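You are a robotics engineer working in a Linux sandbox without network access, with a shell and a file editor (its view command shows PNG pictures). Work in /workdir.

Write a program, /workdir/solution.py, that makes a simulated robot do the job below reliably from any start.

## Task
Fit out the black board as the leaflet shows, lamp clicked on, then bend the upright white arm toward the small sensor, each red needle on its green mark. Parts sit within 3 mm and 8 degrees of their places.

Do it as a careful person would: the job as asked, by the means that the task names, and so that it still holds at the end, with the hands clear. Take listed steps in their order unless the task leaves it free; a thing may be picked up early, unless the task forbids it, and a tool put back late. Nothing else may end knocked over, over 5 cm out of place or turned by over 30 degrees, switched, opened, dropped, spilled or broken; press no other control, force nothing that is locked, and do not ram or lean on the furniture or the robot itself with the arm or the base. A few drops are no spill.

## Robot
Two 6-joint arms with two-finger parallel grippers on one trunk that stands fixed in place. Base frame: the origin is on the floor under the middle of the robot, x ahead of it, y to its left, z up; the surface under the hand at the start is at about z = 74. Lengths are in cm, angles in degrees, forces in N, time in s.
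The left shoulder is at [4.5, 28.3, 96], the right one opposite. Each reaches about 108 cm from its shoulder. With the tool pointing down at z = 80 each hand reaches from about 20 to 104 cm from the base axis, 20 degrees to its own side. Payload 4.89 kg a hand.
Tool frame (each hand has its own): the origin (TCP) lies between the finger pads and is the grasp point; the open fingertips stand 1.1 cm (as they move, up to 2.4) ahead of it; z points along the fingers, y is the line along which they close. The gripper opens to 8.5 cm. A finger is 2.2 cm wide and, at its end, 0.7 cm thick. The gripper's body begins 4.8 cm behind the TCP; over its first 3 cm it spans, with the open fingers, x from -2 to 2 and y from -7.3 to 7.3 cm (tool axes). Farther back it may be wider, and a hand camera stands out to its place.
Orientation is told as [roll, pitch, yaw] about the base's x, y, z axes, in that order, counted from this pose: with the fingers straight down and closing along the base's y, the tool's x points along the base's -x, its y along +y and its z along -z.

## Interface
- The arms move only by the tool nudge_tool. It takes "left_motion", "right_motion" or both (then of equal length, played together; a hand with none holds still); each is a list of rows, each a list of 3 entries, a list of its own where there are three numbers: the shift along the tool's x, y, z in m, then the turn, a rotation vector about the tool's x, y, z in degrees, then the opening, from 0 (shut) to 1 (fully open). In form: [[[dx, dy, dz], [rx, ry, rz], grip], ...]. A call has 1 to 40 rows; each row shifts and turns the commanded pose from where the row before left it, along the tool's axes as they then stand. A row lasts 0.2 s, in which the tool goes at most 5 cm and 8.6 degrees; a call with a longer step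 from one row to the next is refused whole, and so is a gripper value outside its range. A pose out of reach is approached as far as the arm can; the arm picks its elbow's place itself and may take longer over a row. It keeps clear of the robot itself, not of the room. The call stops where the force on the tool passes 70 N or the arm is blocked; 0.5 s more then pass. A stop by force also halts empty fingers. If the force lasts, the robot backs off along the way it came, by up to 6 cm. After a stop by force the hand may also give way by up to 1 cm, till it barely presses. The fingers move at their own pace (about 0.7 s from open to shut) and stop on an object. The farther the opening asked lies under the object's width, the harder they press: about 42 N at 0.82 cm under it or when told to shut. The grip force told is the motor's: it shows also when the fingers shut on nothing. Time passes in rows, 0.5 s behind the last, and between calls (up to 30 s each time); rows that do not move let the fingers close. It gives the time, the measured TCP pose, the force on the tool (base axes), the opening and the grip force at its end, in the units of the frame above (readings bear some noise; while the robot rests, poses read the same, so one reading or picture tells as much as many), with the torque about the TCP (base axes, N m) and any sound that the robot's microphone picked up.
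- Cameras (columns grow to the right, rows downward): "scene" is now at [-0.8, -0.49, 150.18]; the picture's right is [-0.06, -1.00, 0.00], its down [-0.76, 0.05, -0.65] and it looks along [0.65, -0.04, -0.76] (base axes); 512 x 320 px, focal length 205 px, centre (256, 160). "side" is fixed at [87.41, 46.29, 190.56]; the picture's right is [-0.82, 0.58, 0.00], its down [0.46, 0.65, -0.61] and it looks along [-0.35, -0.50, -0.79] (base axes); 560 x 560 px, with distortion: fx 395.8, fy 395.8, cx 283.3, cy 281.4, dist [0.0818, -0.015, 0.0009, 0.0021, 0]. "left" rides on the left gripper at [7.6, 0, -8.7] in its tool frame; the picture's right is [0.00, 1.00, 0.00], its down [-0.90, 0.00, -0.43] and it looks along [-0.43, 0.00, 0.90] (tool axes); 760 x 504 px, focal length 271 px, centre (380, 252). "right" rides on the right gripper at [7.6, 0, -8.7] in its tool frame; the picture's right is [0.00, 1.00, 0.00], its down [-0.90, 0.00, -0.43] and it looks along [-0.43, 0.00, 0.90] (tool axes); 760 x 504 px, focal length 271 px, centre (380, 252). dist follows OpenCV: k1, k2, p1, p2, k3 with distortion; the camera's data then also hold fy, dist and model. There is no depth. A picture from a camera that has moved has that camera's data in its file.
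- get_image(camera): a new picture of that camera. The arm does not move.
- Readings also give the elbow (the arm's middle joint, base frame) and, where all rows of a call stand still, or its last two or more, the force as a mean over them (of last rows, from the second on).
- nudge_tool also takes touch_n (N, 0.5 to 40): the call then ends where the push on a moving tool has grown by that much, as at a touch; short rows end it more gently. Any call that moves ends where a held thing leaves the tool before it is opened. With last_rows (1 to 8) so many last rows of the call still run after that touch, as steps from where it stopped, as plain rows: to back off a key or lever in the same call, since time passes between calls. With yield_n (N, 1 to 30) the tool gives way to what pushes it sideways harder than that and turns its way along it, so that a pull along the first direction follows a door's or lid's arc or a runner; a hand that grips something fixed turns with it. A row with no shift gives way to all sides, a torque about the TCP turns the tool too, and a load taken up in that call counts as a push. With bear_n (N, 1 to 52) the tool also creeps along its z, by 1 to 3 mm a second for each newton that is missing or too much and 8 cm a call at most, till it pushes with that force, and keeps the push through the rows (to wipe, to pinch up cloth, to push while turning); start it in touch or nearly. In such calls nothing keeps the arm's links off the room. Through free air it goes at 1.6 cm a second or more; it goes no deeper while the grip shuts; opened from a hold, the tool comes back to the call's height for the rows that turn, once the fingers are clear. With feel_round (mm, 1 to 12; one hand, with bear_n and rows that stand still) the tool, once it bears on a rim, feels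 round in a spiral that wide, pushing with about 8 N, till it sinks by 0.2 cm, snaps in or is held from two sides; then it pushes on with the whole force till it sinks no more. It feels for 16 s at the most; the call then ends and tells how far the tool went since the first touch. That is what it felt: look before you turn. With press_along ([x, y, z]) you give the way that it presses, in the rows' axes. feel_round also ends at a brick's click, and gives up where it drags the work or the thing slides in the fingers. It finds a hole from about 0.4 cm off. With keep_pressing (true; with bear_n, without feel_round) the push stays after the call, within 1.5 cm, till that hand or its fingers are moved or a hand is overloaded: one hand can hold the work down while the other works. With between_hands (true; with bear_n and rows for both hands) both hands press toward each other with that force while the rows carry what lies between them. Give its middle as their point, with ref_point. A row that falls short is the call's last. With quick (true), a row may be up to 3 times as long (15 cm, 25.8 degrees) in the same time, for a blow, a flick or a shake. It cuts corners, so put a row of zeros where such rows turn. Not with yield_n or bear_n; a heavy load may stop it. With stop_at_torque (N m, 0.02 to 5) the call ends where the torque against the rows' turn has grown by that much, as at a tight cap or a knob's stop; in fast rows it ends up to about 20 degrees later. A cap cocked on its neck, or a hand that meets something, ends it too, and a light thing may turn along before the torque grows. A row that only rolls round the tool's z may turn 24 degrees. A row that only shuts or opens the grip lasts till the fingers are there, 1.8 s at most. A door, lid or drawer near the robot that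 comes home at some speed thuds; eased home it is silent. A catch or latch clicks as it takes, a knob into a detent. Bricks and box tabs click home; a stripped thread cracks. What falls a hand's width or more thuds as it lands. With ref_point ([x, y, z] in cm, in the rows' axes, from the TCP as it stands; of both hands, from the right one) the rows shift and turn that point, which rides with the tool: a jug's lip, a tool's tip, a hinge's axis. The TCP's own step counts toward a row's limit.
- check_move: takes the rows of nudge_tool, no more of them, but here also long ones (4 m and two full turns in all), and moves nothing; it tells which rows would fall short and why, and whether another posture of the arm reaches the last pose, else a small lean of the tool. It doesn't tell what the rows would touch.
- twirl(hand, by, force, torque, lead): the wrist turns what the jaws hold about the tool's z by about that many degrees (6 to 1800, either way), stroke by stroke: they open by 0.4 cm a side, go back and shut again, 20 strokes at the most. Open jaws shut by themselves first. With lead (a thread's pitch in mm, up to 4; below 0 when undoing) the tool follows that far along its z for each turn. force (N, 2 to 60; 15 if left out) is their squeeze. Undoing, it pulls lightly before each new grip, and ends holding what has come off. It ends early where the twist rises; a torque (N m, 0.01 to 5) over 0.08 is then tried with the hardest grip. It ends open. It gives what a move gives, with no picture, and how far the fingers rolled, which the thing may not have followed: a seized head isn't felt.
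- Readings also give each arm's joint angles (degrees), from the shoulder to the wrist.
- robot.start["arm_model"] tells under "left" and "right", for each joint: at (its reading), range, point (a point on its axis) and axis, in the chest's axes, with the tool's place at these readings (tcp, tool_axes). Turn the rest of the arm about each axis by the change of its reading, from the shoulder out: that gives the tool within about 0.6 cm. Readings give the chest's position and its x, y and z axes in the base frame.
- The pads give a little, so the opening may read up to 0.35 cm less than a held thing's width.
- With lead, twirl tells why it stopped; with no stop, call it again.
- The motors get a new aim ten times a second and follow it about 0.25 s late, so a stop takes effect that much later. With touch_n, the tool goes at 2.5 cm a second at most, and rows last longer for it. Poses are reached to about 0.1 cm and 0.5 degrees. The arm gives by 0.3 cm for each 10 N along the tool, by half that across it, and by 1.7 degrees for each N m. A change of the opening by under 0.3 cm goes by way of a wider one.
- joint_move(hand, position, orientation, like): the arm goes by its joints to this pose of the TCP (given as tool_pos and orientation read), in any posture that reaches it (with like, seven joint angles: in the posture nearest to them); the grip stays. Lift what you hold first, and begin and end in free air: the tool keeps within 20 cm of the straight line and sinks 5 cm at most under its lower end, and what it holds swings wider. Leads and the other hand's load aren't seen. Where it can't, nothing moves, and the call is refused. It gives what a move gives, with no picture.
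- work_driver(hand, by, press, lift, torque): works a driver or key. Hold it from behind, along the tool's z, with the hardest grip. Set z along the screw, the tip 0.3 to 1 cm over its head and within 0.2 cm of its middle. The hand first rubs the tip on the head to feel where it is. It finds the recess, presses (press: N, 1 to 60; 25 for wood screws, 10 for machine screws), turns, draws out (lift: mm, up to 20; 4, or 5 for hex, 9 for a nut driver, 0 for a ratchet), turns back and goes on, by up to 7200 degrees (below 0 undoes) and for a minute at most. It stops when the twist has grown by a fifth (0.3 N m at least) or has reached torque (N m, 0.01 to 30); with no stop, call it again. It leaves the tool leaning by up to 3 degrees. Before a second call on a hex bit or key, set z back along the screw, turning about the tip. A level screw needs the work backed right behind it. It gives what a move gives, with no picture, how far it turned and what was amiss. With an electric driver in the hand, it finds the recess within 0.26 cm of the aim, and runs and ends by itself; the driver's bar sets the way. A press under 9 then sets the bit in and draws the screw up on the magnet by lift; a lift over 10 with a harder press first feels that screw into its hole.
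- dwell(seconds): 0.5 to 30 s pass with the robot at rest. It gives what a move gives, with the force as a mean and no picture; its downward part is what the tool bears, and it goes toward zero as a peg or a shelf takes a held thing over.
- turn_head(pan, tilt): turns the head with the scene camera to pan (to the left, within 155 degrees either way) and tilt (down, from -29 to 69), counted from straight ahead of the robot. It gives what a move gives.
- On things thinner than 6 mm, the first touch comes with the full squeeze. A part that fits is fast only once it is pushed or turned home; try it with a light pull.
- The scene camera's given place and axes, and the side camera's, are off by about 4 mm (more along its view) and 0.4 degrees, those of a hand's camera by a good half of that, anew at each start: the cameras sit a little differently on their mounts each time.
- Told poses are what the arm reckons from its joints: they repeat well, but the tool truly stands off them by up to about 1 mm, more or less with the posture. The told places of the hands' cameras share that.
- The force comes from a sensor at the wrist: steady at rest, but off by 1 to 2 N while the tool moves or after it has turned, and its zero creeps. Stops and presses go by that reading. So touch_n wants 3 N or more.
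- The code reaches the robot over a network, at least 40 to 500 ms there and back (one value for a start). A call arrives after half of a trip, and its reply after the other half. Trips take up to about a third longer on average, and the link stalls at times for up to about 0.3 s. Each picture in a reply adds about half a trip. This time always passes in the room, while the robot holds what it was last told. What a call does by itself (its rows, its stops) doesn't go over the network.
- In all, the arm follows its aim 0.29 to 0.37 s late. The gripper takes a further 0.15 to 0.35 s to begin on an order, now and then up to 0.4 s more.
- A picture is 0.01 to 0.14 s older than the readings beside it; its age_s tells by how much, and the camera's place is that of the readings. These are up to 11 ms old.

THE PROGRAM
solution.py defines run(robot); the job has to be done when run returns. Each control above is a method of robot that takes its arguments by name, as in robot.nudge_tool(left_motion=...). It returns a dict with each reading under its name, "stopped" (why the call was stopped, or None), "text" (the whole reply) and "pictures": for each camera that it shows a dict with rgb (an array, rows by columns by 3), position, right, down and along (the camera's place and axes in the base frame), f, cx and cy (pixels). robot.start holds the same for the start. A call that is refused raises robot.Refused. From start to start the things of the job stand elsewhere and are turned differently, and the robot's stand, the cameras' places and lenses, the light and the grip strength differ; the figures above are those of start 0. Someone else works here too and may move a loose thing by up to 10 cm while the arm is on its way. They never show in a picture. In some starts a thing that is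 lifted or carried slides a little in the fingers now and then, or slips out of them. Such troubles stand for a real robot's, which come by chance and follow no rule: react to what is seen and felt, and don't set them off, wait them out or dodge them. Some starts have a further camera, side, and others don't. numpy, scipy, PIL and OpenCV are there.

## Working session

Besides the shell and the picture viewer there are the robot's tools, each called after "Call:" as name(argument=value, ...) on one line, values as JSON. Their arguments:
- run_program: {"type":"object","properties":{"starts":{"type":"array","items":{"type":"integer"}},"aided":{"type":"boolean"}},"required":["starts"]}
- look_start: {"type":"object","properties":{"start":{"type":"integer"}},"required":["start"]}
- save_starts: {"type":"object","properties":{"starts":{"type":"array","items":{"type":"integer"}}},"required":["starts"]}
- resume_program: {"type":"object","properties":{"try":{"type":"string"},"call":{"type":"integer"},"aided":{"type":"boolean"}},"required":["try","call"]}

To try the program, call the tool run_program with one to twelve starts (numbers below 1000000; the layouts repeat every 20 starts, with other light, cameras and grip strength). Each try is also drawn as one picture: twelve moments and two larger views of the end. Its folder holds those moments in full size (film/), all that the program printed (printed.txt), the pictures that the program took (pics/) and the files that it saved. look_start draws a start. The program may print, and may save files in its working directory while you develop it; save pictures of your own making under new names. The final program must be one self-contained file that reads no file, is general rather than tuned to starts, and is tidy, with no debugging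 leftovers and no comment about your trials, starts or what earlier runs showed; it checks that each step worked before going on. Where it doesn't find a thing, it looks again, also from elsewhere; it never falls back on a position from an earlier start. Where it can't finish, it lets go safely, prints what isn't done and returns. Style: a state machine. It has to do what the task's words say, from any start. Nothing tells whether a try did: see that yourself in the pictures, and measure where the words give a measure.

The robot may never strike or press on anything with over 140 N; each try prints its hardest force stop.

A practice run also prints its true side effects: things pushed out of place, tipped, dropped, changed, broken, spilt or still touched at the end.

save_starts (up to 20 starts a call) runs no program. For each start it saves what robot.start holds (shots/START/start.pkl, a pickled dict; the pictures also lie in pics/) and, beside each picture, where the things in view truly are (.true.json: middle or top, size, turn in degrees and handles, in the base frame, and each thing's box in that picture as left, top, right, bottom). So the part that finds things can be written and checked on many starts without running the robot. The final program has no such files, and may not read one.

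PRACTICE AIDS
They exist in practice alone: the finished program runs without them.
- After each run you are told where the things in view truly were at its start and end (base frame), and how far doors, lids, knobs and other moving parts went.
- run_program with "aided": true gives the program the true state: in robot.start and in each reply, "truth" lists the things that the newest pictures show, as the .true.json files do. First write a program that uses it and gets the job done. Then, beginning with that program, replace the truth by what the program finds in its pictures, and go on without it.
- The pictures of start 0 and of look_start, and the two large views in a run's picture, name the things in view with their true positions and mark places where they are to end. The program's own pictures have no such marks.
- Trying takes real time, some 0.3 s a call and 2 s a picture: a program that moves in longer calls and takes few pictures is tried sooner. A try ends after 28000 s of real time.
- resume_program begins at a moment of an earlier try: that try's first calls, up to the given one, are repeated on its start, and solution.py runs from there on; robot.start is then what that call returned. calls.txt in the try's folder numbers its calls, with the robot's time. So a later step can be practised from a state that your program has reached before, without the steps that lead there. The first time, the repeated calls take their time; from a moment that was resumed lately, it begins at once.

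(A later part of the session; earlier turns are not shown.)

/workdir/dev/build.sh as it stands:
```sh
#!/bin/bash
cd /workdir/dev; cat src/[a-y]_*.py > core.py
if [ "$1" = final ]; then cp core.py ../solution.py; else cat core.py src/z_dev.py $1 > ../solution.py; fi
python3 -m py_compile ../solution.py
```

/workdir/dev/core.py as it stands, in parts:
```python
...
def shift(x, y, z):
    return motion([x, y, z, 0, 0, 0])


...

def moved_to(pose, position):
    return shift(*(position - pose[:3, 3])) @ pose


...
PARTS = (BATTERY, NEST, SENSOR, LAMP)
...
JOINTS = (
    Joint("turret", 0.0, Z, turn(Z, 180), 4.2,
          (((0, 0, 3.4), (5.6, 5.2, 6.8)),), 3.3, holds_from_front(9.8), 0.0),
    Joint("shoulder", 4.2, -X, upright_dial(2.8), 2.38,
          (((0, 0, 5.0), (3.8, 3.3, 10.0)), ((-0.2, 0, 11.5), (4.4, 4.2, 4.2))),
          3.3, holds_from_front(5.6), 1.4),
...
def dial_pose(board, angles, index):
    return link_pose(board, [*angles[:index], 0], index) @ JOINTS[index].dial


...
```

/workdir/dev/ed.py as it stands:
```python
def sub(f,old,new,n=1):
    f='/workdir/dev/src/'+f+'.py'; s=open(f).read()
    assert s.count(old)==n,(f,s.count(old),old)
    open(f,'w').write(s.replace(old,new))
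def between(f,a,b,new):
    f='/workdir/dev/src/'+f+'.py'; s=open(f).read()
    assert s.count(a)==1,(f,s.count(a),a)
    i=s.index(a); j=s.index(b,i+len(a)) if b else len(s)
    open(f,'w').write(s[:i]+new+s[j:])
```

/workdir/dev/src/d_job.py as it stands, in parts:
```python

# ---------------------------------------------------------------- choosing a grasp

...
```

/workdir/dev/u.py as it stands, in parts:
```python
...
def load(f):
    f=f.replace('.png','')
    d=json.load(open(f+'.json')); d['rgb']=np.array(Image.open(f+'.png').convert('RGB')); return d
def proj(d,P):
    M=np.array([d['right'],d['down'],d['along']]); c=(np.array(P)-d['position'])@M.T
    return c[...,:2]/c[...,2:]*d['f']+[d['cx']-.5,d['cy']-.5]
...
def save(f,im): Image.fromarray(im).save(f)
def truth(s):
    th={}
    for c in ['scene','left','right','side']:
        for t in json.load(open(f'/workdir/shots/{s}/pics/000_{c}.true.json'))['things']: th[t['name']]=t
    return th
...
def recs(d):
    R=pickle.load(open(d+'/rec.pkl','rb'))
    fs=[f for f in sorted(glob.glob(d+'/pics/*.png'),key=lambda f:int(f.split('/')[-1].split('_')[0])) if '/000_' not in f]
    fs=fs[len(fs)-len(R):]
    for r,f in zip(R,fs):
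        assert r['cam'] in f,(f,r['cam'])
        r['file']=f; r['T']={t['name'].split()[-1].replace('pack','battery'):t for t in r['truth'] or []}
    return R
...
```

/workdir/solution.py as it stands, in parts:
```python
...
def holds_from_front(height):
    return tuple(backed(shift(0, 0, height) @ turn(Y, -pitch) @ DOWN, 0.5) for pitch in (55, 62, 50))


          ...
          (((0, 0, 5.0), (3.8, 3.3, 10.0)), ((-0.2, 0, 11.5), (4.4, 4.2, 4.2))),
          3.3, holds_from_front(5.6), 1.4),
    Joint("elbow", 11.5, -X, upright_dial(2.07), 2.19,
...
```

Call:
run_program(starts=[110,111,112,113,114,115,116,117,118,119])

```text
start 110: the program ran to its end; ended at 334 s after 166 calls; force stops 0; side effects: none; picture: runs/020_start110/film.png
truly, at the start (base frame, cm): battery pack middle [74.2, -19.3, 75.5], turned 4.0 degrees; sensor nest middle [67.6, 24.7, 75.2], turned 45.0 degrees; small target sensor middle [80.8, 34.9, 75.1], turned 144.0 degrees; warning lamp middle [60.3, -11.3, 76.1], turned 13.0 degrees; teaching arm elbow middle [79.0, -8.8, 100.2], turned to -0.0 degrees (shut -15.0, open 90.0); teaching arm wrist middle [79.0, -8.8, 108.7], turned to -0.0 degrees (shut -15.0, open 90.0); teaching arm shoulder middle [78.9, -8.8, 89.5], turned to 0.0 degrees (shut -15.0, open 60.0); teaching arm turret middle [78.8, -8.8, 82.2], turned to 0.0 degrees (shut -30.0, open 60.0)
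truly, at the end (base frame, cm): battery pack middle [66.7, -5.8, 77.0], turned -90.0 degrees; sensor nest middle [67.1, 11.8, 76.7], turned 90.0 degrees; small target sensor middle [67.1, 11.8, 78.4], turned 90.0 degrees; warning lamp middle [81.0, 15.5, 78.6], turned 3.0 degrees; large setting master middle [58.1, 65.2, 75.8], turned -90.0 degrees; vacuum manifold middle [61.5, -80.3, 74.6], turned -90.0 degrees; wrist adapter middle [61.5, -89.8, 77.5], turned -90.0 degrees
truly, parts that move: teaching arm elbow turns from -15 (shut) to 90 (open) degrees: -0 at the start, -0 to 59.2 on the way, 59.1 at the end; teaching arm wrist turns from -15 (shut) to 90 (open) degrees: -0 at the start, -0 to 45.2 on the way, 45.2 at the end; teaching arm shoulder turns from -15 (shut) to 60 (open) degrees: 0 at the start, 0 to 46.9 on the way, 46.9 at the end; teaching arm turret turns from -30 (shut) to 60 (open) degrees: 0 at the start, -0.1 to 29.8 on the way, 29.6 at the end
The board is fitted out and each needle is on its mark.

start 111: the program ran to its end; ended at 345 s after 185 calls; force stops 0; side effects: none; picture: runs/020_start111/film.png
truly, at the start (base frame, cm): battery pack middle [47.3, -3.7, 75.5], turned -106.0 degrees; sensor nest middle [47.4, 33.9, 75.2], turned -143.0 degrees; small target sensor middle [72.5, 27.9, 75.1], turned 113.0 degrees; warning lamp middle [63.2, -17.6, 76.1], turned -151.0 degrees; teaching arm wrist middle [69.0, -3.8, 108.7], turned to -0.0 degrees (shut -15.0, open 90.0); teaching arm elbow middle [69.0, -3.8, 100.2], turned to -0.0 degrees (shut -15.0, open 90.0); teaching arm shoulder middle [68.9, -3.8, 89.5], turned to 0.0 degrees (shut -15.0, open 60.0); teaching arm turret middle [68.9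, -3.8, 82.2], turned to 0.0 degrees (shut -30.0, open 60.0)
truly, at the end (base frame, cm): battery pack middle [56.7, -0.7, 77.0], turned -90.0 degrees; sensor nest middle [57.1, 16.8, 76.7], turned -90.0 degrees; small target sensor middle [57.1, 16.8, 78.4], turned 90.0 degrees; warning lamp middle [71.0, 20.5, 78.6], turned -159.0 degrees; large setting master middle [48.1, 70.2, 75.8], turned -90.0 degrees; vacuum manifold middle [51.5, -75.3, 74.6], turned -90.0 degrees; wrist adapter middle [51.5, -84.8, 77.5], turned -90.0 degrees; blue tray middle [73.3, 78.7, 75.4], turned -90.0 degrees
truly, parts that move: teaching arm wrist turns from -15 (shut) to 90 (open) degrees: -0 at the start, -0 to 45.8 on the way, 45.7 at the end; teaching arm elbow turns from -15 (shut) to 90 (open) degrees: -0 at the start, -0 to 59.8 on the way, 59.8 at the end; teaching arm shoulder turns from -15 (shut) to 60 (open) degrees: 0 at the start, 0 to 46.3 on the way, 45.5 at the end; teaching arm turret turns from -30 (shut) to 60 (open) degrees: 0 at the start, 0 to 30.9 on the way, 30.5 at the end
The board is fitted out and each needle is on its mark.

start 112: the program ran to its end; ended at 370 s after 184 calls; force stops 0; side effects: none; picture: runs/020_start112/film.png
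truly, at the start (base frame, cm): battery pack middle [70.6, -20.2, 75.5], turned 160.0 degrees; sensor nest middle [50.0, 28.0, 75.2], turned -97.0 degrees; small target sensor middle [65.8, 38.3, 75.1], turned 28.0 degrees; warning lamp middle [43.5, -3.4, 76.1], turned 86.0 degrees; teaching arm elbow middle [64.0, -3.8, 100.2], turned to -0.0 degrees (shut -15.0, open 90.0); teaching arm wrist middle [64.0, -3.8, 108.7], turned to -0.0 degrees (shut -15.0, open 90.0); teaching arm shoulder middle [63.9, -3.8, 89.5], turned to 0.0 degrees (shut -15.0, open 60.0); teaching arm turret middle [63.9, -3.8, 82.2], turned to 0.0 degrees (shut -30.0, open 60.0); leaflet middle [87.1, 27.6, 87.3], turned -106.0 degrees; large setting master middle [43.1, 70.2, 75.8], turned -90.0 degrees
truly, at the end (base frame, cm): battery pack middle [51.7, -0.8, 77.0], turned 90.0 degrees; sensor nest middle [52.1, 16.8, 76.7], turned -90.0 degrees; small target sensor middle [52.1, 16.8, 78.4], turned 90.0 degrees; warning lamp middle [66.0, 20.5, 78.6], turned 75.0 degrees; large setting master middle [43.1, 70.2, 75.8], turned -90.0 degrees; vacuum manifold middle [46.5, -75.3, 74.6], turned -90.0 degrees; wrist adapter middle [46.5, -84.8, 77.5], turned -90.0 degrees; blue tray middle [68.3, 78.7, 75.4], turned -90.0 degrees
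truly, parts that move: teaching arm elbow turns from -15 (shut) to 90 (open) degrees: -0 at the start, -0 to 60.8 on the way, 60.8 at the end; teaching arm wrist turns from -15 (shut) to 90 (open) degrees: -0 at the start, -0 to 44.8 on the way, 44.8 at the end; teaching arm shoulder turns from -15 (shut) to 60 (open) degrees: 0 at the start, -0.1 to 46 on the way, 45.8 at the end; teaching arm turret turns from -30 (shut) to 60 (open) degrees: 0 at the start, -0.1 to 30 on the way, 30 at the end
CARRY: the battery has slipped
The board is fitted out and each needle is on its mark.

start 113: the program ran to its end; ended at 425 s after 211 calls; force stops 0; side effects: none; picture: runs/020_start113/film.png
truly, at the start (base frame, cm): battery pack middle [81.4, -1.2, 75.5], turned -5.0 degrees; sensor nest middle [45.7, 26.8, 75.2], turned -164.0 degrees; small target sensor middle [69.3, 43.9, 75.1], turned 29.0 degrees; warning lamp middle [48.6, -6.6, 76.1], turned -21.0 degrees; teaching arm wrist middle [69.0, 1.2, 108.7], turned to -0.0 degrees (shut -15.0, open 90.0); teaching arm elbow middle [69.0, 1.2, 100.2], turned to -0.0 degrees (shut -15.0, open 90.0); teaching arm shoulder middle [68.9, 1.2, 89.5], turned to 0.0 degrees (shut -15.0, open 60.0); teaching arm turret middle [68.9, 1.2, 82.2], turned to 0.0 degrees (shut -30.0, open 60.0); large setting master middle [48.1, 75.2, 75.8], turned -90.0 degrees
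truly, at the end (base frame, cm): battery pack middle [56.7, 4.2, 77.0], turned 90.0 degrees; sensor nest middle [57.1, 21.9, 76.7], turned -90.0 degrees; small target sensor middle [57.1, 21.8, 78.4], turned 90.0 degrees; warning lamp middle [71.0, 25.5, 78.6], turned -23.0 degrees; vacuum manifold middle [51.5, -70.3, 74.6], turned -90.0 degrees; wrist adapter middle [51.5, -79.8, 77.5], turned -90.0 degrees; teaching arm wrist middle [59.2, 17.8, 87.1], turned to 44.6 degrees (shut -15.0, open 90.0)
truly, parts that move: teaching arm wrist turns from -15 (shut) to 90 (open) degrees: -0 at the start, -0 to 44.7 on the way, 44.6 at the end; teaching arm elbow turns from -15 (shut) to 90 (open) degrees: -0 at the start, -0 to 60 on the way, 60 at the end; teaching arm shoulder turns from -15 (shut) to 60 (open) degrees: 0 at the start, -0.1 to 47.1 on the way, 46.7 at the end; teaching arm turret turns from -30 (shut) to 60 (open) degrees: 0 at the start, 0 to 31.2 on the way, 30.7 at the end
The board is fitted out and each needle is on its mark.

start 114: the program ran to its end; ended at 376 s after 198 calls; force stops 0; side effects: none; picture: runs/020_start114/film.png
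truly, at the start (base frame, cm): battery pack middle [54.6, -18.6, 75.5], turned -78.0 degrees; sensor nest middle [82.0, 29.1, 75.2], turned 107.0 degrees; small target sensor middle [52.6, 11.1, 75.1], turned 102.0 degrees; warning lamp middle [62.8, -28.7, 76.1], turned 34.0 degrees; teaching arm elbow middle [74.0, -8.8, 100.2], turned to -0.0 degrees (shut -15.0, open 90.0); teaching arm wrist middle [74.0, -8.8, 108.7], turned to -0.0 degrees (shut -15.0, open 90.0); teaching arm shoulder middle [73.9, -8.8, 89.5], turned to 0.0 degrees (shut -15.0, open 60.0); teaching arm turret middle [73.8, -8.8, 82.2], turned to 0.0 degrees (shut -30.0, open 60.0)
truly, at the end (base frame, cm): battery pack middle [61.7, -5.7, 77.0], turned -90.0 degrees; sensor nest middle [62.1, 11.8, 76.7], turned -90.0 degrees; small target sensor middle [62.1, 11.8, 78.4], turned 90.0 degrees; warning lamp middle [76.0, 15.5, 78.6], turned 24.0 degrees; large setting master middle [53.1, 65.2, 75.8], turned -90.0 degrees; vacuum manifold middle [56.5, -80.3, 74.6], turned -90.0 degrees; wrist adapter middle [56.5, -89.8, 77.5], turned -90.0 degrees; blue tray middle [78.3, 73.7, 75.4], turned -90.0 degrees
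truly, parts that move: teaching arm elbow turns from -15 (shut) to 90 (open) degrees: -0 at the start, -0 to 59.8 on the way, 59.6 at the end; teaching arm wrist turns from -15 (shut) to 90 (open) degrees: -0 at the start, -0 to 45.2 on the way, 45.2 at the end; teaching arm shoulder turns from -15 (shut) to 60 (open) degrees: 0 at the start, 0 to 46.5 on the way, 46.3 at the end; teaching arm turret turns from -30 (shut) to 60 (open) degrees: 0 at the start, -0.1 to 30.3 on the way, 30.1 at the end
The board is fitted out and each needle is on its mark.

start 115: the program ran to its end; ended at 304 s after 162 calls; force stops 0; side effects: none; picture: runs/020_start115/film.png
truly, at the start (base frame, cm): battery pack middle [66.8, -37.7, 75.5], turned -123.0 degrees; sensor nest middle [55.8, 11.7, 75.2], turned 146.0 degrees; small target sensor middle [69.7, 18.5, 75.1], turned 105.0 degrees; warning lamp middle [60.5, -6.1, 76.1], turned 110.0 degrees; teaching arm elbow middle [79.0, -13.8, 100.2], turned to -0.0 degrees (shut -15.0, open 90.0); teaching arm wrist middle [79.0, -13.8, 108.7], turned to -0.0 degrees (shut -15.0, open 90.0); teaching arm shoulder middle [78.9, -13.8, 89.5], turned to 0.0 degrees (shut -15.0, open 60.0); teaching arm turret middle [78.8, -13.8, 82.2], turned to 0.0 degrees (shut -30.0, open 60.0); leaflet middle [102.9, 12.7, 87.3], turned -82.0 degrees; large setting master middle [58.1, 60.2, 75.8], turned -90.0 degrees
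truly, at the end (base frame, cm): battery pack middle [66.7, -10.8, 77.0], turned -90.0 degrees; sensor nest middle [67.1, 6.8, 76.7], turned 90.0 degrees; small target sensor middle [67.2, 6.8, 78.4], turned 90.0 degrees; warning lamp middle [81.0, 10.5, 78.6], turned 100.0 degrees; large setting master middle [58.1, 60.2, 75.8], turned -90.0 degrees; vacuum manifold middle [61.5, -85.3, 74.6], turned -90.0 degrees
truly, parts that move: teaching arm elbow turns from -15 (shut) to 90 (open) degrees: -0 at the start, -0 to 60.8 on the way, 60.8 at the end; teaching arm wrist turns from -15 (shut) to 90 (open) degrees: -0 at the start, -0 to 44.7 on the way, 44.7 at the end; teaching arm shoulder turns from -15 (shut) to 60 (open) degrees: 0 at the start, 0 to 46.5 on the way, 46.3 at the end; teaching arm turret turns from -30 (shut) to 60 (open) degrees: 0 at the start, -0.1 to 29.7 on the way, 29.5 at the end
The board is fitted out and each needle is on its mark.

start 116: the program ran to its end; ended at 348 s after 168 calls; force stops 0; side effects: none; picture: runs/020_start116/film.png
truly, at the start (base frame, cm): battery pack middle [66.9, -17.5, 75.5], turned -88.0 degrees; sensor nest middle [55.6, 44.5, 75.2], turned -158.0 degrees; small target sensor middle [41.9, 27.4, 75.1], turned 116.0 degrees; warning lamp middle [44.4, -17.7, 76.1], turned -102.0 degrees; teaching arm elbow middle [64.0, 1.2, 100.2], turned to -0.0 degrees (shut -15.0, open 90.0); teaching arm wrist middle [64.0, 1.2, 108.7], turned to -0.0 degrees (shut -15.0, open 90.0); teaching arm shoulder middle [63.9, 1.2, 89.5], turned to 0.0 degrees (shut -15.0, open 60.0); teaching arm turret middle [63.9, 1.2, 82.2], turned to 0.0 degrees (shut -30.0, open 60.0); leaflet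 middle [83.2, 22.2, 87.3], turned -95.0 degrees
truly, at the end (base frame, cm): battery pack middle [51.7, 4.2, 77.0], turned -90.0 degrees; sensor nest middle [52.1, 21.9, 76.7], turned -90.0 degrees; small target sensor middle [52.1, 21.9, 78.4], turned 90.0 degrees; warning lamp middle [66.0, 25.5, 78.6], turned -112.0 degrees; vacuum manifold middle [46.5, -70.3, 74.6], turned -90.0 degrees; large setting master middle [43.1, 75.2, 75.8], turned -90.0 degrees; wrist adapter middle [46.5, -79.8, 77.5], turned -90.0 degrees; blue tray middle [68.3, 83.7, 75.4], turned -90.0 degrees; teaching arm wrist middle [54.6, 17.9, 87.5], turned to 44.9 degrees (shut -15.0, open 90.0)
truly, parts that move: teaching arm elbow turns from -15 (shut) to 90 (open) degrees: -0 at the start, -0 to 60 on the way, 60 at the end; teaching arm wrist turns from -15 (shut) to 90 (open) degrees: -0 at the start, -0 to 45 on the way, 44.9 at the end; teaching arm shoulder turns from -15 (shut) to 60 (open) degrees: 0 at the start, -0.1 to 46.2 on the way, 45.6 at the end; teaching arm turret turns from -30 (shut) to 60 (open) degrees: 0 at the start, -0.2 to 29.4 on the way, 29.4 at the end
The board is fitted out and each needle is on its mark.

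start 117: the program ran to its end; ended at 397 s after 201 calls; force stops 0; side effects: none; picture: runs/020_start117/film.png
truly, at the start (base frame, cm): battery pack middle [43.4, -18.5, 75.5], turned -133.0 degrees; sensor nest middle [53.2, 43.1, 75.2], turned 110.0 degrees; small target sensor middle [68.5, 39.8, 75.1], turned -125.0 degrees; warning lamp middle [61.9, -16.4, 76.1], turned -120.0 degrees; teaching arm wrist middle [64.0, -3.8, 108.7], turned to -0.0 degrees (shut -15.0, open 90.0); teaching arm elbow middle [64.0, -3.8, 100.2], turned to -0.0 degrees (shut -15.0, open 90.0); teaching arm shoulder middle [63.9, -3.8, 89.5], turned to 0.0 degrees (shut -15.0, open 60.0); teaching arm turret middle [63.9, -3.8, 82.2], turned to 0.0 degrees (shut -30.0, open 60.0); leaflet middle [86.0, 31.3, 87.3], turned -98.0 degrees
truly, at the end (base frame, cm): battery pack middle [51.7, -0.8, 77.0], turned -90.0 degrees; sensor nest middle [52.1, 16.8, 76.7], turned 90.0 degrees; small target sensor middle [52.2, 16.8, 78.4], turned 90.0 degrees; warning lamp middle [66.0, 20.5, 78.6], turned -132.0 degrees; large setting master middle [43.1, 70.2, 75.8], turned -90.0 degrees; vacuum manifold middle [46.5, -75.3, 74.6], turned -90.0 degrees; wrist adapter middle [46.5, -84.8, 77.5], turned -90.0 degrees; blue tray middle [68.3, 78.7, 75.4], turned -90.0 degrees
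truly, parts that move: teaching arm wrist turns from -15 (shut) to 90 (open) degrees: -0 at the start, -0 to 45.2 on the way, 45.2 at the end; teaching arm elbow turns from -15 (shut) to 90 (open) degrees: -0 at the start, -0 to 60.3 on the way, 60.3 at the end; teaching arm shoulder turns from -15 (shut) to 60 (open) degrees: 0 at the start, 0 to 46.5 on the way, 45.9 at the end; teaching arm turret turns from -30 (shut) to 60 (open) degrees: 0 at the start, 0 to 30.3 on the way, 29.9 at the end
GRASP: the sensor has moved
The board is fitted out and each needle is on its mark.

start 118: the program ran to its end; ended at 326 s after 170 calls; force stops 0; side effects: none; picture: runs/020_start118/film.png
truly, at the start (base frame, cm): battery pack middle [57.1, 1.7, 75.5], turned -51.0 degrees; sensor nest middle [58.2, 16.4, 75.2], turned -33.0 degrees; small target sensor middle [78.6, 21.4, 75.1], turned -1.0 degrees; warning lamp middle [61.3, -27.5, 76.1], turned 123.0 degrees; teaching arm elbow middle [79.0, -13.8, 100.2], turned to -0.0 degrees (shut -15.0, open 90.0); teaching arm wrist middle [79.0, -13.8, 108.7], turned to -0.0 degrees (shut -15.0, open 90.0); teaching arm shoulder middle [78.9, -13.8, 89.5], turned to 0.0 degrees (shut -15.0, open 60.0); teaching arm turret middle [78.8, -13.8, 82.2], turned to 0.0 degrees (shut -30.0, open 60.0)
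truly, at the end (base frame, cm): battery pack middle [66.7, -10.8, 77.0], turned -90.0 degrees; sensor nest middle [67.1, 6.8, 76.7], turned -90.0 degrees; small target sensor middle [67.0, 6.9, 78.4], turned 90.0 degrees; warning lamp middle [81.0, 10.5, 78.6], turned 113.0 degrees; large setting master middle [58.1, 60.2, 75.8], turned -90.0 degrees; vacuum manifold middle [61.5, -85.3, 74.6], turned -90.0 degrees
truly, parts that move: teaching arm elbow turns from -15 (shut) to 90 (open) degrees: -0 at the start, -0 to 60.2 on the way, 60.2 at the end; teaching arm wrist turns from -15 (shut) to 90 (open) degrees: -0 at the start, -0 to 45.5 on the way, 45.5 at the end; teaching arm shoulder turns from -15 (shut) to 60 (open) degrees: 0 at the start, 0 to 46.6 on the way, 46.6 at the end; teaching arm turret turns from -30 (shut) to 60 (open) degrees: 0 at the start, 0 to 30.9 on the way, 30.3 at the end
The board is fitted out and each needle is on its mark.

start 119: the program ran to its end; ended at 404 s after 196 calls; force stops 0; side effects: none; picture: runs/020_start119/film.png
truly, at the start (base frame, cm): battery pack middle [44.5, -27.6, 75.5], turned 155.0 degrees; sensor nest middle [43.3, 10.5, 75.2], turned 48.0 degrees; small target sensor middle [44.2, -3.5, 75.1], turned -151.0 degrees; warning lamp middle [69.4, -26.3, 76.1], turned 104.0 degrees; teaching arm elbow middle [64.0, -13.7, 100.2], turned to -0.0 degrees (shut -15.0, open 90.0); teaching arm wrist middle [64.0, -13.7, 108.7], turned to -0.0 degrees (shut -15.0, open 90.0); teaching arm shoulder middle [63.9, -13.7, 89.5], turned to 0.0 degrees (shut -15.0, open 60.0); teaching arm turret middle [63.9, -13.7, 82.2], turned to 0.0 degrees (shut -30.0, open 60.0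); leaflet middle [81.4, 31.3, 87.3], turned -72.0 degrees
truly, at the end (base frame, cm): battery pack middle [51.7, -10.7, 77.0], turned 90.0 degrees; sensor nest middle [52.1, 6.9, 76.7], turned 90.0 degrees; small target sensor middle [52.1, 6.9, 78.4], turned -90.0 degrees; warning lamp middle [66.0, 10.5, 78.6], turned 93.0 degrees; large setting master middle [43.1, 60.2, 75.8], turned -90.0 degrees; blue tray middle [68.3, 68.8, 75.4], turned -90.0 degrees; vacuum manifold middle [46.5, -85.3, 74.6], turned -90.0 degrees
truly, parts that move: teaching arm elbow turns from -15 (shut) to 90 (open) degrees: -0 at the start, -0 to 61.3 on the way, 61.3 at the end; teaching arm wrist turns from -15 (shut) to 90 (open) degrees: -0 at the start, -0 to 43.8 on the way, 43.7 at the end; teaching arm shoulder turns from -15 (shut) to 60 (open) degrees: 0 at the start, 0 to 46.7 on the way, 46.6 at the end; teaching arm turret turns from -30 (shut) to 60 (open) degrees: 0 at the start, -0.2 to 30 on the way, 29.8 at the end
CARRY: the right hand fell short: stopped in row 5 (right hand): the held thing left the tool; the commanded pose is now the measured one
The board is fitted out and each needle is on its mark.
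```

```bash
cd /workdir/dev; cat > fin.py <<'E'
import sys,glob,json,cv2,numpy as np,u
from core import *
rows=[]
for d in sorted(glob.glob('../runs/%s_start*'%sys.argv[1])):
    s=int(d.split('start')[-1]); c=u.truth(s%20)['teaching arm elbow']['centre']; B=shift(c[0]-5.5,c[1]+10.5,75.5)
    fs=sorted(glob.glob(d+'/pics/*.png'),key=lambda f:int(f.split('/')[-1].split('_')[0]))[-8:]
    A=[30,45,60,45]; pts=[((B@p.seat)[:3,3],4.2) for p in PARTS]+[(dial_pose(B,A,i)[:3,3],JOINTS[i].radius+.9) for i in range(4)]
    row=[]
    for k,(f,(p,half)) in enumerate(zip(fs,pts)):
        if k==1: continue
        D=u.load(f); q=u.proj(D,p); sc=D['f']/((p-D['position'])@D['along'])*half; px=140; k=px/2/sc
        row.append(cv2.warpAffine(D['rgb'],np.array([[-k,0,px/2+k*q[0]],[0,-k,px/2+k*q[1]]]),(px,px),flags=cv2.INTER_CUBIC))
    cv2.putText(row[0],str(s),(2,14),0,.5,(255,255,0)); rows.append(np.vstack(row))
u.save('/tmp/v.png',np.hstack(rows))
E
python3 fin.py 020
```

```text
(no output)
```

View /tmp/v.png

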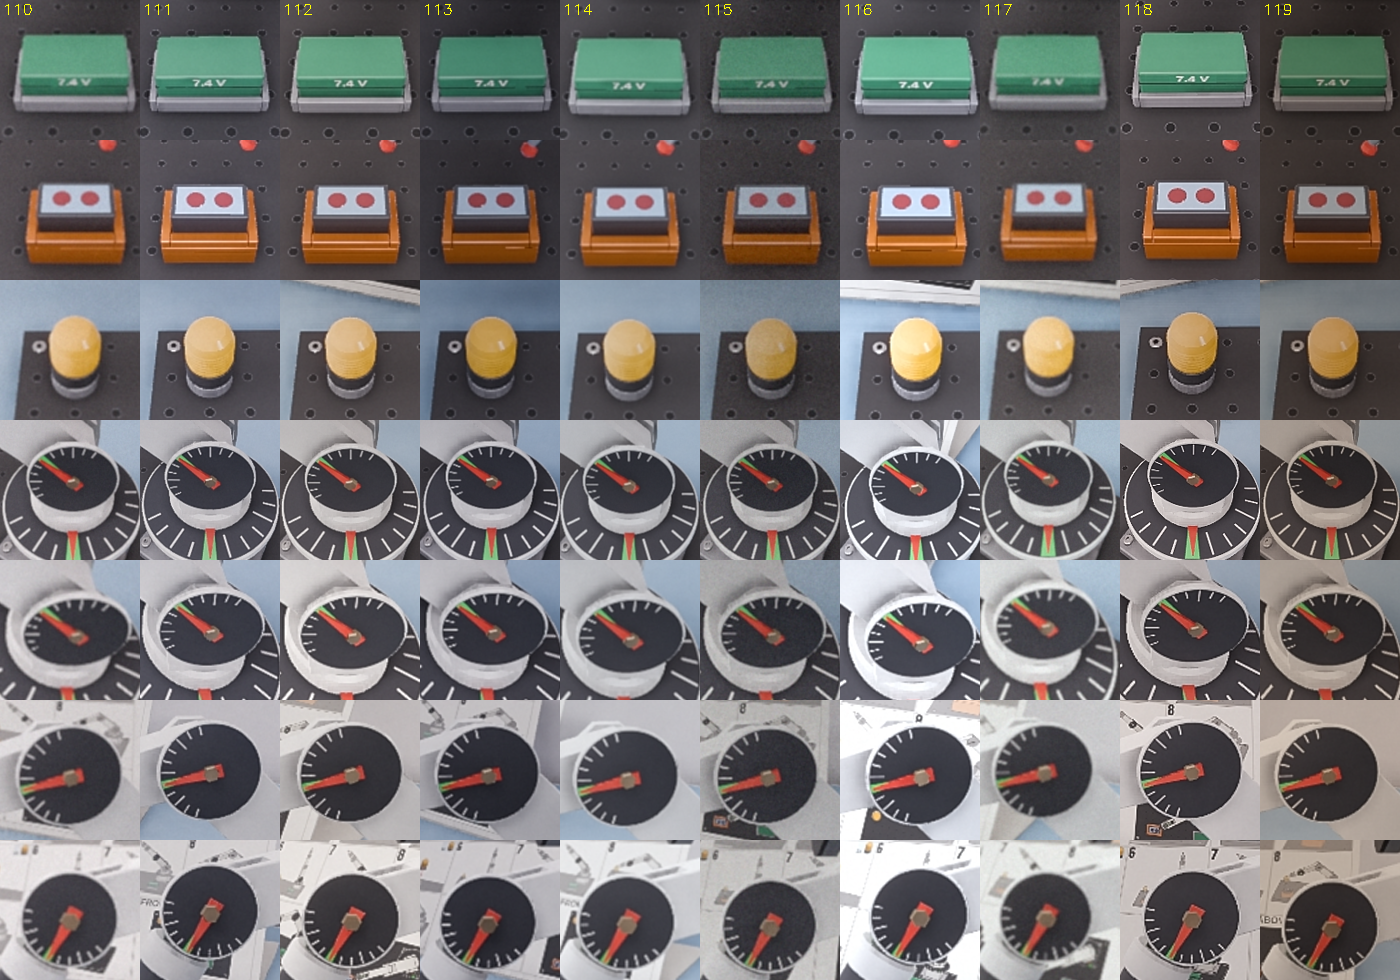

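```bash
cd /workdir/dev; python3 - <<'E'
from ed import *
sub('a_model','holds_from_front(5.6), 1.4)','holds_from_front(5.6), 0.5)')
f='/workdir/dev/src/d_job.py'; s=open(f).read().lstrip('\n'); open(f,'w').write(s)
E
./build.sh final; python3 - <<'E'
import re
s=open('/workdir/solution.py').read(); print(len(re.findall(r'\n{4,}',s)),len(re.findall(r' +\n',s)),repr(s[-50:])); i=s.index('choosing a grasp'); print(repr(s[i-100:i-55]))
E
md5sum ../solution.py
```

```text
0 0 'State.DONE\n\n\ndef run(robot):\n    Job(robot).run()\n'
'oints):\n            yield tool\n\n\n# ----------'
9bff0b10942f67271888d2263b39aae7  ../solution.py
```

Call:
run_program(starts=[120,121,122,123,124,125,126,127,128,129])

```text
start 120: the program ran to its end; ended at 415 s after 179 calls; force stops 0; side effects: none; picture: runs/021_start120/film.png
truly, at the start (base frame, cm): battery pack middle [56.4, -38.8, 75.5], turned 43.0 degrees; sensor nest middle [73.0, 13.2, 75.2], turned 112.0 degrees; small target sensor middle [68.9, 25.9, 75.1], turned 94.0 degrees; warning lamp middle [75.8, -30.4, 76.1], turned 166.0 degrees; teaching arm wrist middle [64.0, -13.7, 108.7], turned to -0.0 degrees (shut -15.0, open 90.0); teaching arm elbow middle [64.0, -13.7, 100.2], turned to -0.0 degrees (shut -15.0, open 90.0); teaching arm shoulder middle [63.9, -13.7, 89.5], turned to 0.0 degrees (shut -15.0, open 60.0); teaching arm turret middle [63.9, -13.7, 82.2], turned to 0.0 degrees (shut -30.0, open 60.0); leaflet middle [90.5, 16.0, 87.3], turned -83.0 degrees
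truly, at the end (base frame, cm): battery pack middle [51.7, -10.7, 77.0], turned 90.0 degrees; sensor nest middle [52.1, 6.9, 76.7], turned 90.0 degrees; small target sensor middle [52.1, 6.9, 78.4], turned 90.0 degrees; warning lamp middle [66.0, 10.5, 78.6], turned 157.0 degrees; large setting master middle [43.1, 60.2, 75.8], turned -90.0 degrees; blue tray middle [68.3, 68.8, 75.4], turned -90.0 degrees; vacuum manifold middle [46.5, -85.3, 74.6], turned -90.0 degrees
truly, parts that move: teaching arm wrist turns from -15 (shut) to 90 (open) degrees: -0 at the start, -0 to 45.4 on the way, 45.3 at the end; teaching arm elbow turns from -15 (shut) to 90 (open) degrees: -0 at the start, -0 to 59.8 on the way, 59.8 at the end; teaching arm shoulder turns from -15 (shut) to 60 (open) degrees: 0 at the start, 0 to 45.3 on the way, 44.9 at the end; teaching arm turret turns from -30 (shut) to 60 (open) degrees: 0 at the start, -0.1 to 30.2 on the way, 29.6 at the end
The board is fitted out and each needle is on its mark.

start 121: the program ran to its end; ended at 317 s after 174 calls; force stops 0; side effects: none; picture: runs/021_start121/film.png
truly, at the start (base frame, cm): battery pack middle [50.3, -3.0, 75.5], turned 94.0 degrees; sensor nest middle [59.0, 28.3, 75.2], turned -71.0 degrees; small target sensor middle [55.4, 15.3, 75.1], turned 144.0 degrees; warning lamp middle [49.4, -19.1, 76.1], turned -74.0 degrees; teaching arm wrist middle [69.0, -18.8, 108.7], turned to -0.0 degrees (shut -15.0, open 90.0); teaching arm elbow middle [69.0, -18.8, 100.2], turned to -0.0 degrees (shut -15.0, open 90.0); teaching arm shoulder middle [68.9, -18.8, 89.5], turned to 0.0 degrees (shut -15.0, open 60.0); teaching arm turret middle [68.8, -18.8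, 82.2], turned to 0.0 degrees (shut -30.0, open 60.0); large setting master middle [48.1, 55.2, 75.8], turned -90.0 degrees; blue tray middle [73.3, 63.7, 75.4], turned -90.0 degrees; leaflet middle [94.3, 8.4, 87.3], turned -72.0 degrees
truly, at the end (base frame, cm): battery pack middle [56.7, -15.8, 77.0], turned 89.0 degrees; sensor nest middle [57.1, 1.9, 76.7], turned -90.0 degrees; small target sensor middle [57.0, 1.9, 78.4], turned 90.0 degrees; warning lamp middle [71.0, 5.5, 78.6], turned -84.0 degrees; large setting master middle [48.1, 55.2, 75.8], turned -90.0 degrees; blue tray middle [73.3, 63.7, 75.4], turned -90.0 degrees; vacuum manifold middle [51.5, -90.3, 74.6], turned -90.0 degrees
truly, parts that move: teaching arm wrist turns from -15 (shut) to 90 (open) degrees: -0 at the start, -0 to 44.4 on the way, 44.3 at the end; teaching arm elbow turns from -15 (shut) to 90 (open) degrees: -0 at the start, -0 to 59.5 on the way, 59.5 at the end; teaching arm shoulder turns from -15 (shut) to 60 (open) degrees: 0 at the start, 0 to 46.4 on the way, 46.2 at the end; teaching arm turret turns from -30 (shut) to 60 (open) degrees: 0 at the start, -0.2 to 29.6 on the way, 29.4 at the end
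The board is fitted out and each needle is on its mark.

start 122: the program ran to its end; ended at 364 s after 172 calls; force stops 0; side effects: none; picture: runs/021_start122/film.png
truly, at the start (base frame, cm): battery pack middle [46.3, -14.3, 75.5], turned 44.0 degrees; sensor nest middle [46.5, 34.7, 75.2], turned 123.0 degrees; small target sensor middle [60.0, 38.6, 75.1], turned -98.0 degrees; warning lamp middle [42.5, -2.5, 76.1], turned 2.0 degrees; teaching arm wrist middle [64.0, -3.8, 108.7], turned to -0.0 degrees (shut -15.0, open 90.0); teaching arm elbow middle [64.0, -3.8, 100.2], turned to -0.0 degrees (shut -15.0, open 90.0); teaching arm shoulder middle [63.9, -3.8, 89.5], turned to 0.0 degrees (shut -15.0, open 60.0); teaching arm turret middle [63.9, -3.8, 82.2], turned to 0.0 degrees (shut -30.0, open 60.0); leaflet middle [79.8, 18.0, 87.3], turned -89.0 degrees; large setting master middle [43.1, 70.2, 75.8], turned -90.0 degrees
truly, at the end (base frame, cm): battery pack middle [51.7, -0.8, 77.0], turned 90.0 degrees; sensor nest middle [52.1, 16.8, 76.7], turned 90.0 degrees; small target sensor middle [52.1, 16.8, 78.4], turned -90.0 degrees; warning lamp middle [66.0, 20.5, 78.6], turned -8.0 degrees; vacuum manifold middle [46.5, -75.3, 74.6], turned -90.0 degrees; wrist adapter middle [46.5, -84.8, 77.5], turned -90.0 degrees; blue tray middle [68.3, 78.7, 75.4], turned -90.0 degrees
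truly, parts that move: teaching arm wrist turns from -15 (shut) to 90 (open) degrees: -0 at the start, -0 to 45.6 on the way, 45.5 at the end; teaching arm elbow turns from -15 (shut) to 90 (open) degrees: -0 at the start, -0 to 59 on the way, 59 at the end; teaching arm shoulder turns from -15 (shut) to 60 (open) degrees: 0 at the start, 0 to 45.9 on the way, 45.2 at the end; teaching arm turret turns from -30 (shut) to 60 (open) degrees: 0 at the start, 0 to 31.3 on the way, 30.7 at the end
The board is fitted out and each needle is on its mark.

start 123: the program ran to its end; ended at 349 s after 183 calls; force stops 0; side effects: none; picture: runs/021_start123/film.png
truly, at the start (base frame, cm): battery pack middle [52.4, -22.6, 75.5], turned -154.0 degrees; sensor nest middle [62.9, 26.5, 75.2], turned -152.0 degrees; small target sensor middle [75.3, 16.1, 75.1], turned 4.0 degrees; warning lamp middle [55.5, -1.3, 76.1], turned -80.0 degrees; teaching arm wrist middle [74.0, -13.8, 108.7], turned to -0.0 degrees (shut -15.0, open 90.0); teaching arm elbow middle [74.0, -13.8, 100.2], turned to -0.0 degrees (shut -15.0, open 90.0); teaching arm shoulder middle [73.9, -13.8, 89.5], turned to 0.0 degrees (shut -15.0, open 60.0); teaching arm turret middle [73.8, -13.8, 82.2], turned to 0.0 degrees (shut -30.0, open 60.0); large setting master middle [53.1, 60.2, 75.8], turned -90.0 degrees; leaflet middle [97.3, 28.2, 87.3], turned -97.0 degrees
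truly, at the end (base frame, cm): battery pack middle [61.7, -10.8, 77.0], turned -90.0 degrees; sensor nest middle [62.1, 6.9, 76.7], turned -90.0 degrees; small target sensor middle [62.1, 6.9, 78.4], turned 90.0 degrees; warning lamp middle [76.0, 10.5, 78.6], turned -90.0 degrees; large setting master middle [53.1, 60.2, 75.8], turned -90.0 degrees; vacuum manifold middle [56.5, -85.3, 74.6], turned -90.0 degrees; blue tray middle [78.3, 68.7, 75.4], turned -90.0 degrees
truly, parts that move: teaching arm wrist turns from -15 (shut) to 90 (open) degrees: -0 at the start, -0 to 46.5 on the way, 46.5 at the end; teaching arm elbow turns from -15 (shut) to 90 (open) degrees: -0 at the start, -0 to 60.7 on the way, 60.7 at the end; teaching arm shoulder turns from -15 (shut) to 60 (open) degrees: 0 at the start, 0 to 46.9 on the way, 45.9 at the end; teaching arm turret turns from -30 (shut) to 60 (open) degrees: 0 at the start, 0 to 30.8 on the way, 29.8 at the end
The board is fitted out and each needle is on its mark.

start 124: the program ran to its end; ended at 317 s after 172 calls; force stops 0; side effects: none; picture: runs/021_start124/film.png
truly, at the start (base frame, cm): battery pack middle [51.2, -10.9, 75.5], turned -23.0 degrees; sensor nest middle [50.0, 47.8, 75.2], turned 164.0 degrees; small target sensor middle [46.1, 37.6, 75.1], turned 153.0 degrees; warning lamp middle [41.1, 3.8, 76.1], turned -51.0 degrees; teaching arm wrist middle [64.0, 1.2, 108.7], turned to -0.0 degrees (shut -15.0, open 90.0); teaching arm elbow middle [64.0, 1.2, 100.2], turned to -0.0 degrees (shut -15.0, open 90.0); teaching arm shoulder middle [63.9, 1.2, 89.5], turned to 0.0 degrees (shut -15.0, open 60.0); teaching arm turret middle [63.9, 1.2, 82.2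], turned to 0.0 degrees (shut -30.0, open 60.0); leaflet middle [86.8, 32.5, 87.3], turned -106.0 degrees; large setting master middle [43.1, 75.2, 75.8], turned -90.0 degrees
truly, at the end (base frame, cm): battery pack middle [51.7, 4.2, 77.0], turned -90.0 degrees; sensor nest middle [52.1, 21.9, 76.7], turned 90.0 degrees; small target sensor middle [52.1, 21.9, 78.4], turned 90.0 degrees; warning lamp middle [66.0, 25.5, 78.6], turned -62.0 degrees; vacuum manifold middle [46.5, -70.3, 74.6], turned -90.0 degrees; wrist adapter middle [46.5, -79.8, 77.5], turned -90.0 degrees; blue tray middle [68.3, 83.7, 75.4], turned -90.0 degrees; teaching arm wrist middle [54.3, 17.7, 87.7], turned to 44.4 degrees (shut -15.0, open 90.0)
truly, parts that move: teaching arm wrist turns from -15 (shut) to 90 (open) degrees: -0 at the start, -0 to 44.4 on the way, 44.4 at the end; teaching arm elbow turns from -15 (shut) to 90 (open) degrees: -0 at the start, -0 to 60.6 on the way, 60.6 at the end; teaching arm shoulder turns from -15 (shut) to 60 (open) degrees: 0 at the start, 0 to 45.6 on the way, 44.6 at the end; teaching arm turret turns from -30 (shut) to 60 (open) degrees: 0 at the start, 0 to 31.1 on the way, 30.5 at the end
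The board is fitted out and each needle is on its mark.

start 125: the program ran to its end; ended at 382 s after 195 calls; force stops 0; side effects: none; picture: runs/021_start125/film.png
truly, at the start (base frame, cm): battery pack middle [43.2, 1.5, 75.5], turned -48.0 degrees; sensor nest middle [55.4, 27.4, 75.2], turned 75.0 degrees; small target sensor middle [43.1, 37.9, 75.1], turned 79.0 degrees; warning lamp middle [50.9, -21.7, 76.1], turned 77.0 degrees; teaching arm wrist middle [64.0, -8.8, 108.7], turned to -0.0 degrees (shut -15.0, open 90.0); teaching arm elbow middle [64.0, -8.8, 100.2], turned to -0.0 degrees (shut -15.0, open 90.0); teaching arm shoulder middle [63.9, -8.8, 89.5], turned to 0.0 degrees (shut -15.0, open 60.0); teaching arm turret middle [63.8, -8.8, 82.2], turned to 0.0 degrees (shut -30.0, open 60.0); leaflet middle [83.2, 19.4, 87.3], turned -86.0 degrees; large setting master middle [43.1, 65.2, 75.8], turned -90.0 degrees
truly, at the end (base frame, cm): battery pack middle [51.7, -5.8, 77.0], turned -90.0 degrees; sensor nest middle [52.1, 11.8, 76.7], turned 90.0 degrees; small target sensor middle [52.1, 11.8, 78.4], turned -90.0 degrees; warning lamp middle [66.0, 15.5, 78.6], turned 67.0 degrees; large setting master middle [43.1, 65.2, 75.8], turned -90.0 degrees; vacuum manifold middle [46.5, -80.3, 74.6], turned -90.0 degrees; blue tray middle [68.3, 73.7, 75.4], turned -90.0 degrees; wrist adapter middle [46.5, -89.8, 77.5], turned -90.0 degrees
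truly, parts that move: teaching arm wrist turns from -15 (shut) to 90 (open) degrees: -0 at the start, -0 to 45 on the way, 45 at the end; teaching arm elbow turns from -15 (shut) to 90 (open) degrees: -0 at the start, -0 to 59.8 on the way, 59.8 at the end; teaching arm shoulder turns from -15 (shut) to 60 (open) degrees: 0 at the start, -0.2 to 45.5 on the way, 45.5 at the end; teaching arm turret turns from -30 (shut) to 60 (open) degrees: 0 at the start, -0.2 to 29.6 on the way, 29.3 at the end
CARRY: the left hand fell short: stopped in row 5 (left hand): the held thing left the tool; the commanded pose is now the measured one
The board is fitted out and each needle is on its mark.

start 126: the program ran to its end; ended at 352 s after 190 calls; force stops 0; side effects: none; picture: runs/021_start126/film.png
truly, at the start (base frame, cm): battery pack middle [60.6, -19.2, 75.5], turned 28.0 degrees; sensor nest middle [48.7, 25.8, 75.2], turned -6.0 degrees; small target sensor middle [60.8, 41.1, 75.1], turned -7.0 degrees; warning lamp middle [46.8, 9.8, 76.1], turned -147.0 degrees; teaching arm elbow middle [69.0, -3.8, 100.2], turned to -0.0 degrees (shut -15.0, open 90.0); teaching arm wrist middle [69.0, -3.8, 108.7], turned to -0.0 degrees (shut -15.0, open 90.0); teaching arm shoulder middle [68.9, -3.8, 89.5], turned to 0.0 degrees (shut -15.0, open 60.0); teaching arm turret middle [68.9, -3.8, 82.2], turned to 0.0 degrees (shut -30.0, open 60.0)
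truly, at the end (base frame, cm): battery pack middle [56.7, -0.8, 77.0], turned 90.0 degrees; sensor nest middle [57.1, 16.9, 76.7], turned 90.0 degrees; small target sensor middle [57.1, 16.9, 78.4], turned -90.0 degrees; warning lamp middle [71.0, 20.5, 78.6], turned -157.0 degrees; large setting master middle [48.1, 70.2, 75.8], turned -90.0 degrees; vacuum manifold middle [51.5, -75.3, 74.6], turned -90.0 degrees; wrist adapter middle [51.5, -84.8, 77.5], turned -90.0 degrees; blue tray middle [73.3, 78.7, 75.4], turned -90.0 degrees
truly, parts that move: teaching arm elbow turns from -15 (shut) to 90 (open) degrees: -0 at the start, -0 to 60.5 on the way, 60.5 at the end; teaching arm wrist turns from -15 (shut) to 90 (open) degrees: -0 at the start, -0 to 45 on the way, 45 at the end; teaching arm shoulder turns from -15 (shut) to 60 (open) degrees: 0 at the start, 0 to 45 on the way, 44.3 at the end; teaching arm turret turns from -30 (shut) to 60 (open) degrees: 0 at the start, -0.5 to 30.2 on the way, 29.6 at the end
CARRY: the right hand fell short: stopped in row 4 (right hand): the held thing left the tool; the commanded pose is now the measured one
The board is fitted out and each needle is on its mark.

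start 127: the program ran to its end; ended at 390 s after 186 calls; force stops 0; side effects: none; picture: runs/021_start127/film.png
truly, at the start (base frame, cm): battery pack middle [47.6, -15.7, 75.5], turned 20.0 degrees; sensor nest middle [53.9, 29.9, 75.2], turned 79.0 degrees; small target sensor middle [55.9, 45.2, 75.1], turned 83.0 degrees; warning lamp middle [58.3, -22.3, 76.1], turned -8.0 degrees; teaching arm wrist middle [64.0, -3.8, 108.7], turned to -0.0 degrees (shut -15.0, open 90.0); teaching arm elbow middle [64.0, -3.8, 100.2], turned to -0.0 degrees (shut -15.0, open 90.0); teaching arm shoulder middle [63.9, -3.8, 89.5], turned to 0.0 degrees (shut -15.0, open 60.0); leaflet middle [89.7, 39.4, 87.3], turned -86.0 degrees; teaching arm turret middle [63.9, -3.8, 82.2], turned to 0.0 degrees (shut -30.0, open 60.0)
truly, at the end (base frame, cm): battery pack middle [51.7, -0.7, 77.0], turned 90.0 degrees; sensor nest middle [52.1, 16.9, 76.7], turned 90.0 degrees; small target sensor middle [52.2, 16.9, 78.4], turned 90.0 degrees; warning lamp middle [66.0, 20.5, 78.6], turned -20.0 degrees; large setting master middle [43.1, 70.2, 75.8], turned -90.0 degrees; vacuum manifold middle [46.5, -75.3, 74.6], turned -90.0 degrees; wrist adapter middle [46.5, -84.8, 77.5], turned -90.0 degrees; blue tray middle [68.3, 78.7, 75.4], turned -90.0 degrees
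truly, parts that move: teaching arm wrist turns from -15 (shut) to 90 (open) degrees: -0 at the start, -0 to 44.2 on the way, 44.2 at the end; teaching arm elbow turns from -15 (shut) to 90 (open) degrees: -0 at the start, -0 to 60.2 on the way, 60.2 at the end; teaching arm shoulder turns from -15 (shut) to 60 (open) degrees: 0 at the start, 0 to 45.3 on the way, 45.3 at the end; teaching arm turret turns from -30 (shut) to 60 (open) degrees: 0 at the start, 0 to 29.8 on the way, 29.5 at the end
The board is fitted out and each needle is on its mark.

start 128: the program ran to its end; ended at 349 s after 176 calls; force stops 0; side effects: none; picture: runs/021_start128/film.png
truly, at the start (base frame, cm): battery pack middle [55.5, -34.4, 75.5], turned 169.0 degrees; sensor nest middle [63.9, 27.4, 75.2], turned 159.0 degrees; small target sensor middle [47.0, 23.7, 75.1], turned -91.0 degrees; warning lamp middle [41.6, -15.4, 76.1], turned 78.0 degrees; teaching arm elbow middle [64.0, -13.8, 100.2], turned to -0.0 degrees (shut -15.0, open 90.0); teaching arm wrist middle [64.0, -13.8, 108.7], turned to -0.0 degrees (shut -15.0, open 90.0); teaching arm shoulder middle [63.9, -13.8, 89.5], turned to 0.0 degrees (shut -15.0, open 60.0); teaching arm turret middle [63.8, -13.8, 82.2], turned to 0.0 degrees (shut -30.0, open 60.0); leaflet middle [81.4, 7.6, 87.3], turned -83.0 degrees
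truly, at the end (base frame, cm): battery pack middle [51.7, -10.8, 77.0], turned 90.0 degrees; sensor nest middle [52.1, 6.8, 76.7], turned 90.0 degrees; small target sensor middle [52.0, 6.8, 78.4], turned -90.0 degrees; warning lamp middle [66.0, 10.5, 78.6], turned 68.0 degrees; large setting master middle [43.1, 60.2, 75.8], turned -90.0 degrees; blue tray middle [68.3, 68.7, 75.4], turned -90.0 degrees; vacuum manifold middle [46.5, -85.3, 74.6], turned -90.0 degrees
truly, parts that move: teaching arm elbow turns from -15 (shut) to 90 (open) degrees: -0 at the start, -0 to 60.6 on the way, 60.6 at the end; teaching arm wrist turns from -15 (shut) to 90 (open) degrees: -0 at the start, -0 to 45.4 on the way, 45.4 at the end; teaching arm shoulder turns from -15 (shut) to 60 (open) degrees: 0 at the start, 0 to 45.1 on the way, 44.5 at the end; teaching arm turret turns from -30 (shut) to 60 (open) degrees: 0 at the start, 0 to 31 on the way, 30.5 at the end
The board is fitted out and each needle is on its mark.

start 129: the program ran to its end; ended at 341 s after 179 calls; force stops 0; side effects: none; picture: runs/021_start129/film.png
truly, at the start (base frame, cm): battery pack middle [64.0, -44.0, 75.5], turned 127.0 degrees; sensor nest middle [58.5, 20.0, 75.2], turned 82.0 degrees; small target sensor middle [68.0, 17.3, 75.1], turned 37.0 degrees; warning lamp middle [49.3, -10.9, 76.1], turned 91.0 degrees; teaching arm wrist middle [69.0, -18.8, 108.7], turned to -0.0 degrees (shut -15.0, open 90.0); teaching arm elbow middle [69.0, -18.8, 100.2], turned to -0.0 degrees (shut -15.0, open 90.0); teaching arm shoulder middle [68.9, -18.8, 89.5], turned to 0.0 degrees (shut -15.0, open 60.0); teaching arm turret middle [68.8, -18.8,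 82.2], turned to 0.0 degrees (shut -30.0, open 60.0)
truly, at the end (base frame, cm): battery pack middle [56.7, -15.8, 77.0], turned 90.0 degrees; sensor nest middle [57.1, 1.9, 76.7], turned 90.0 degrees; small target sensor middle [57.1, 1.9, 78.4], turned 90.0 degrees; warning lamp middle [71.0, 5.5, 78.6], turned 81.0 degrees; large setting master middle [48.1, 55.2, 75.8], turned -90.0 degrees; blue tray middle [73.3, 63.7, 75.4], turned -90.0 degrees; vacuum manifold middle [51.5, -90.3, 74.6], turned -90.0 degrees
truly, parts that move: teaching arm wrist turns from -15 (shut) to 90 (open) degrees: -0 at the start, -0 to 45 on the way, 45 at the end; teaching arm elbow turns from -15 (shut) to 90 (open) degrees: -0 at the start, -0 to 59.8 on the way, 59.8 at the end; teaching arm shoulder turns from -15 (shut) to 60 (open) degrees: 0 at the start, 0 to 46.3 on the way, 46 at the end; teaching arm turret turns from -30 (shut) to 60 (open) degrees: 0 at the start, -0.3 to 30.5 on the way, 30.1 at the end
The board is fitted out and each needle is on its mark.
```

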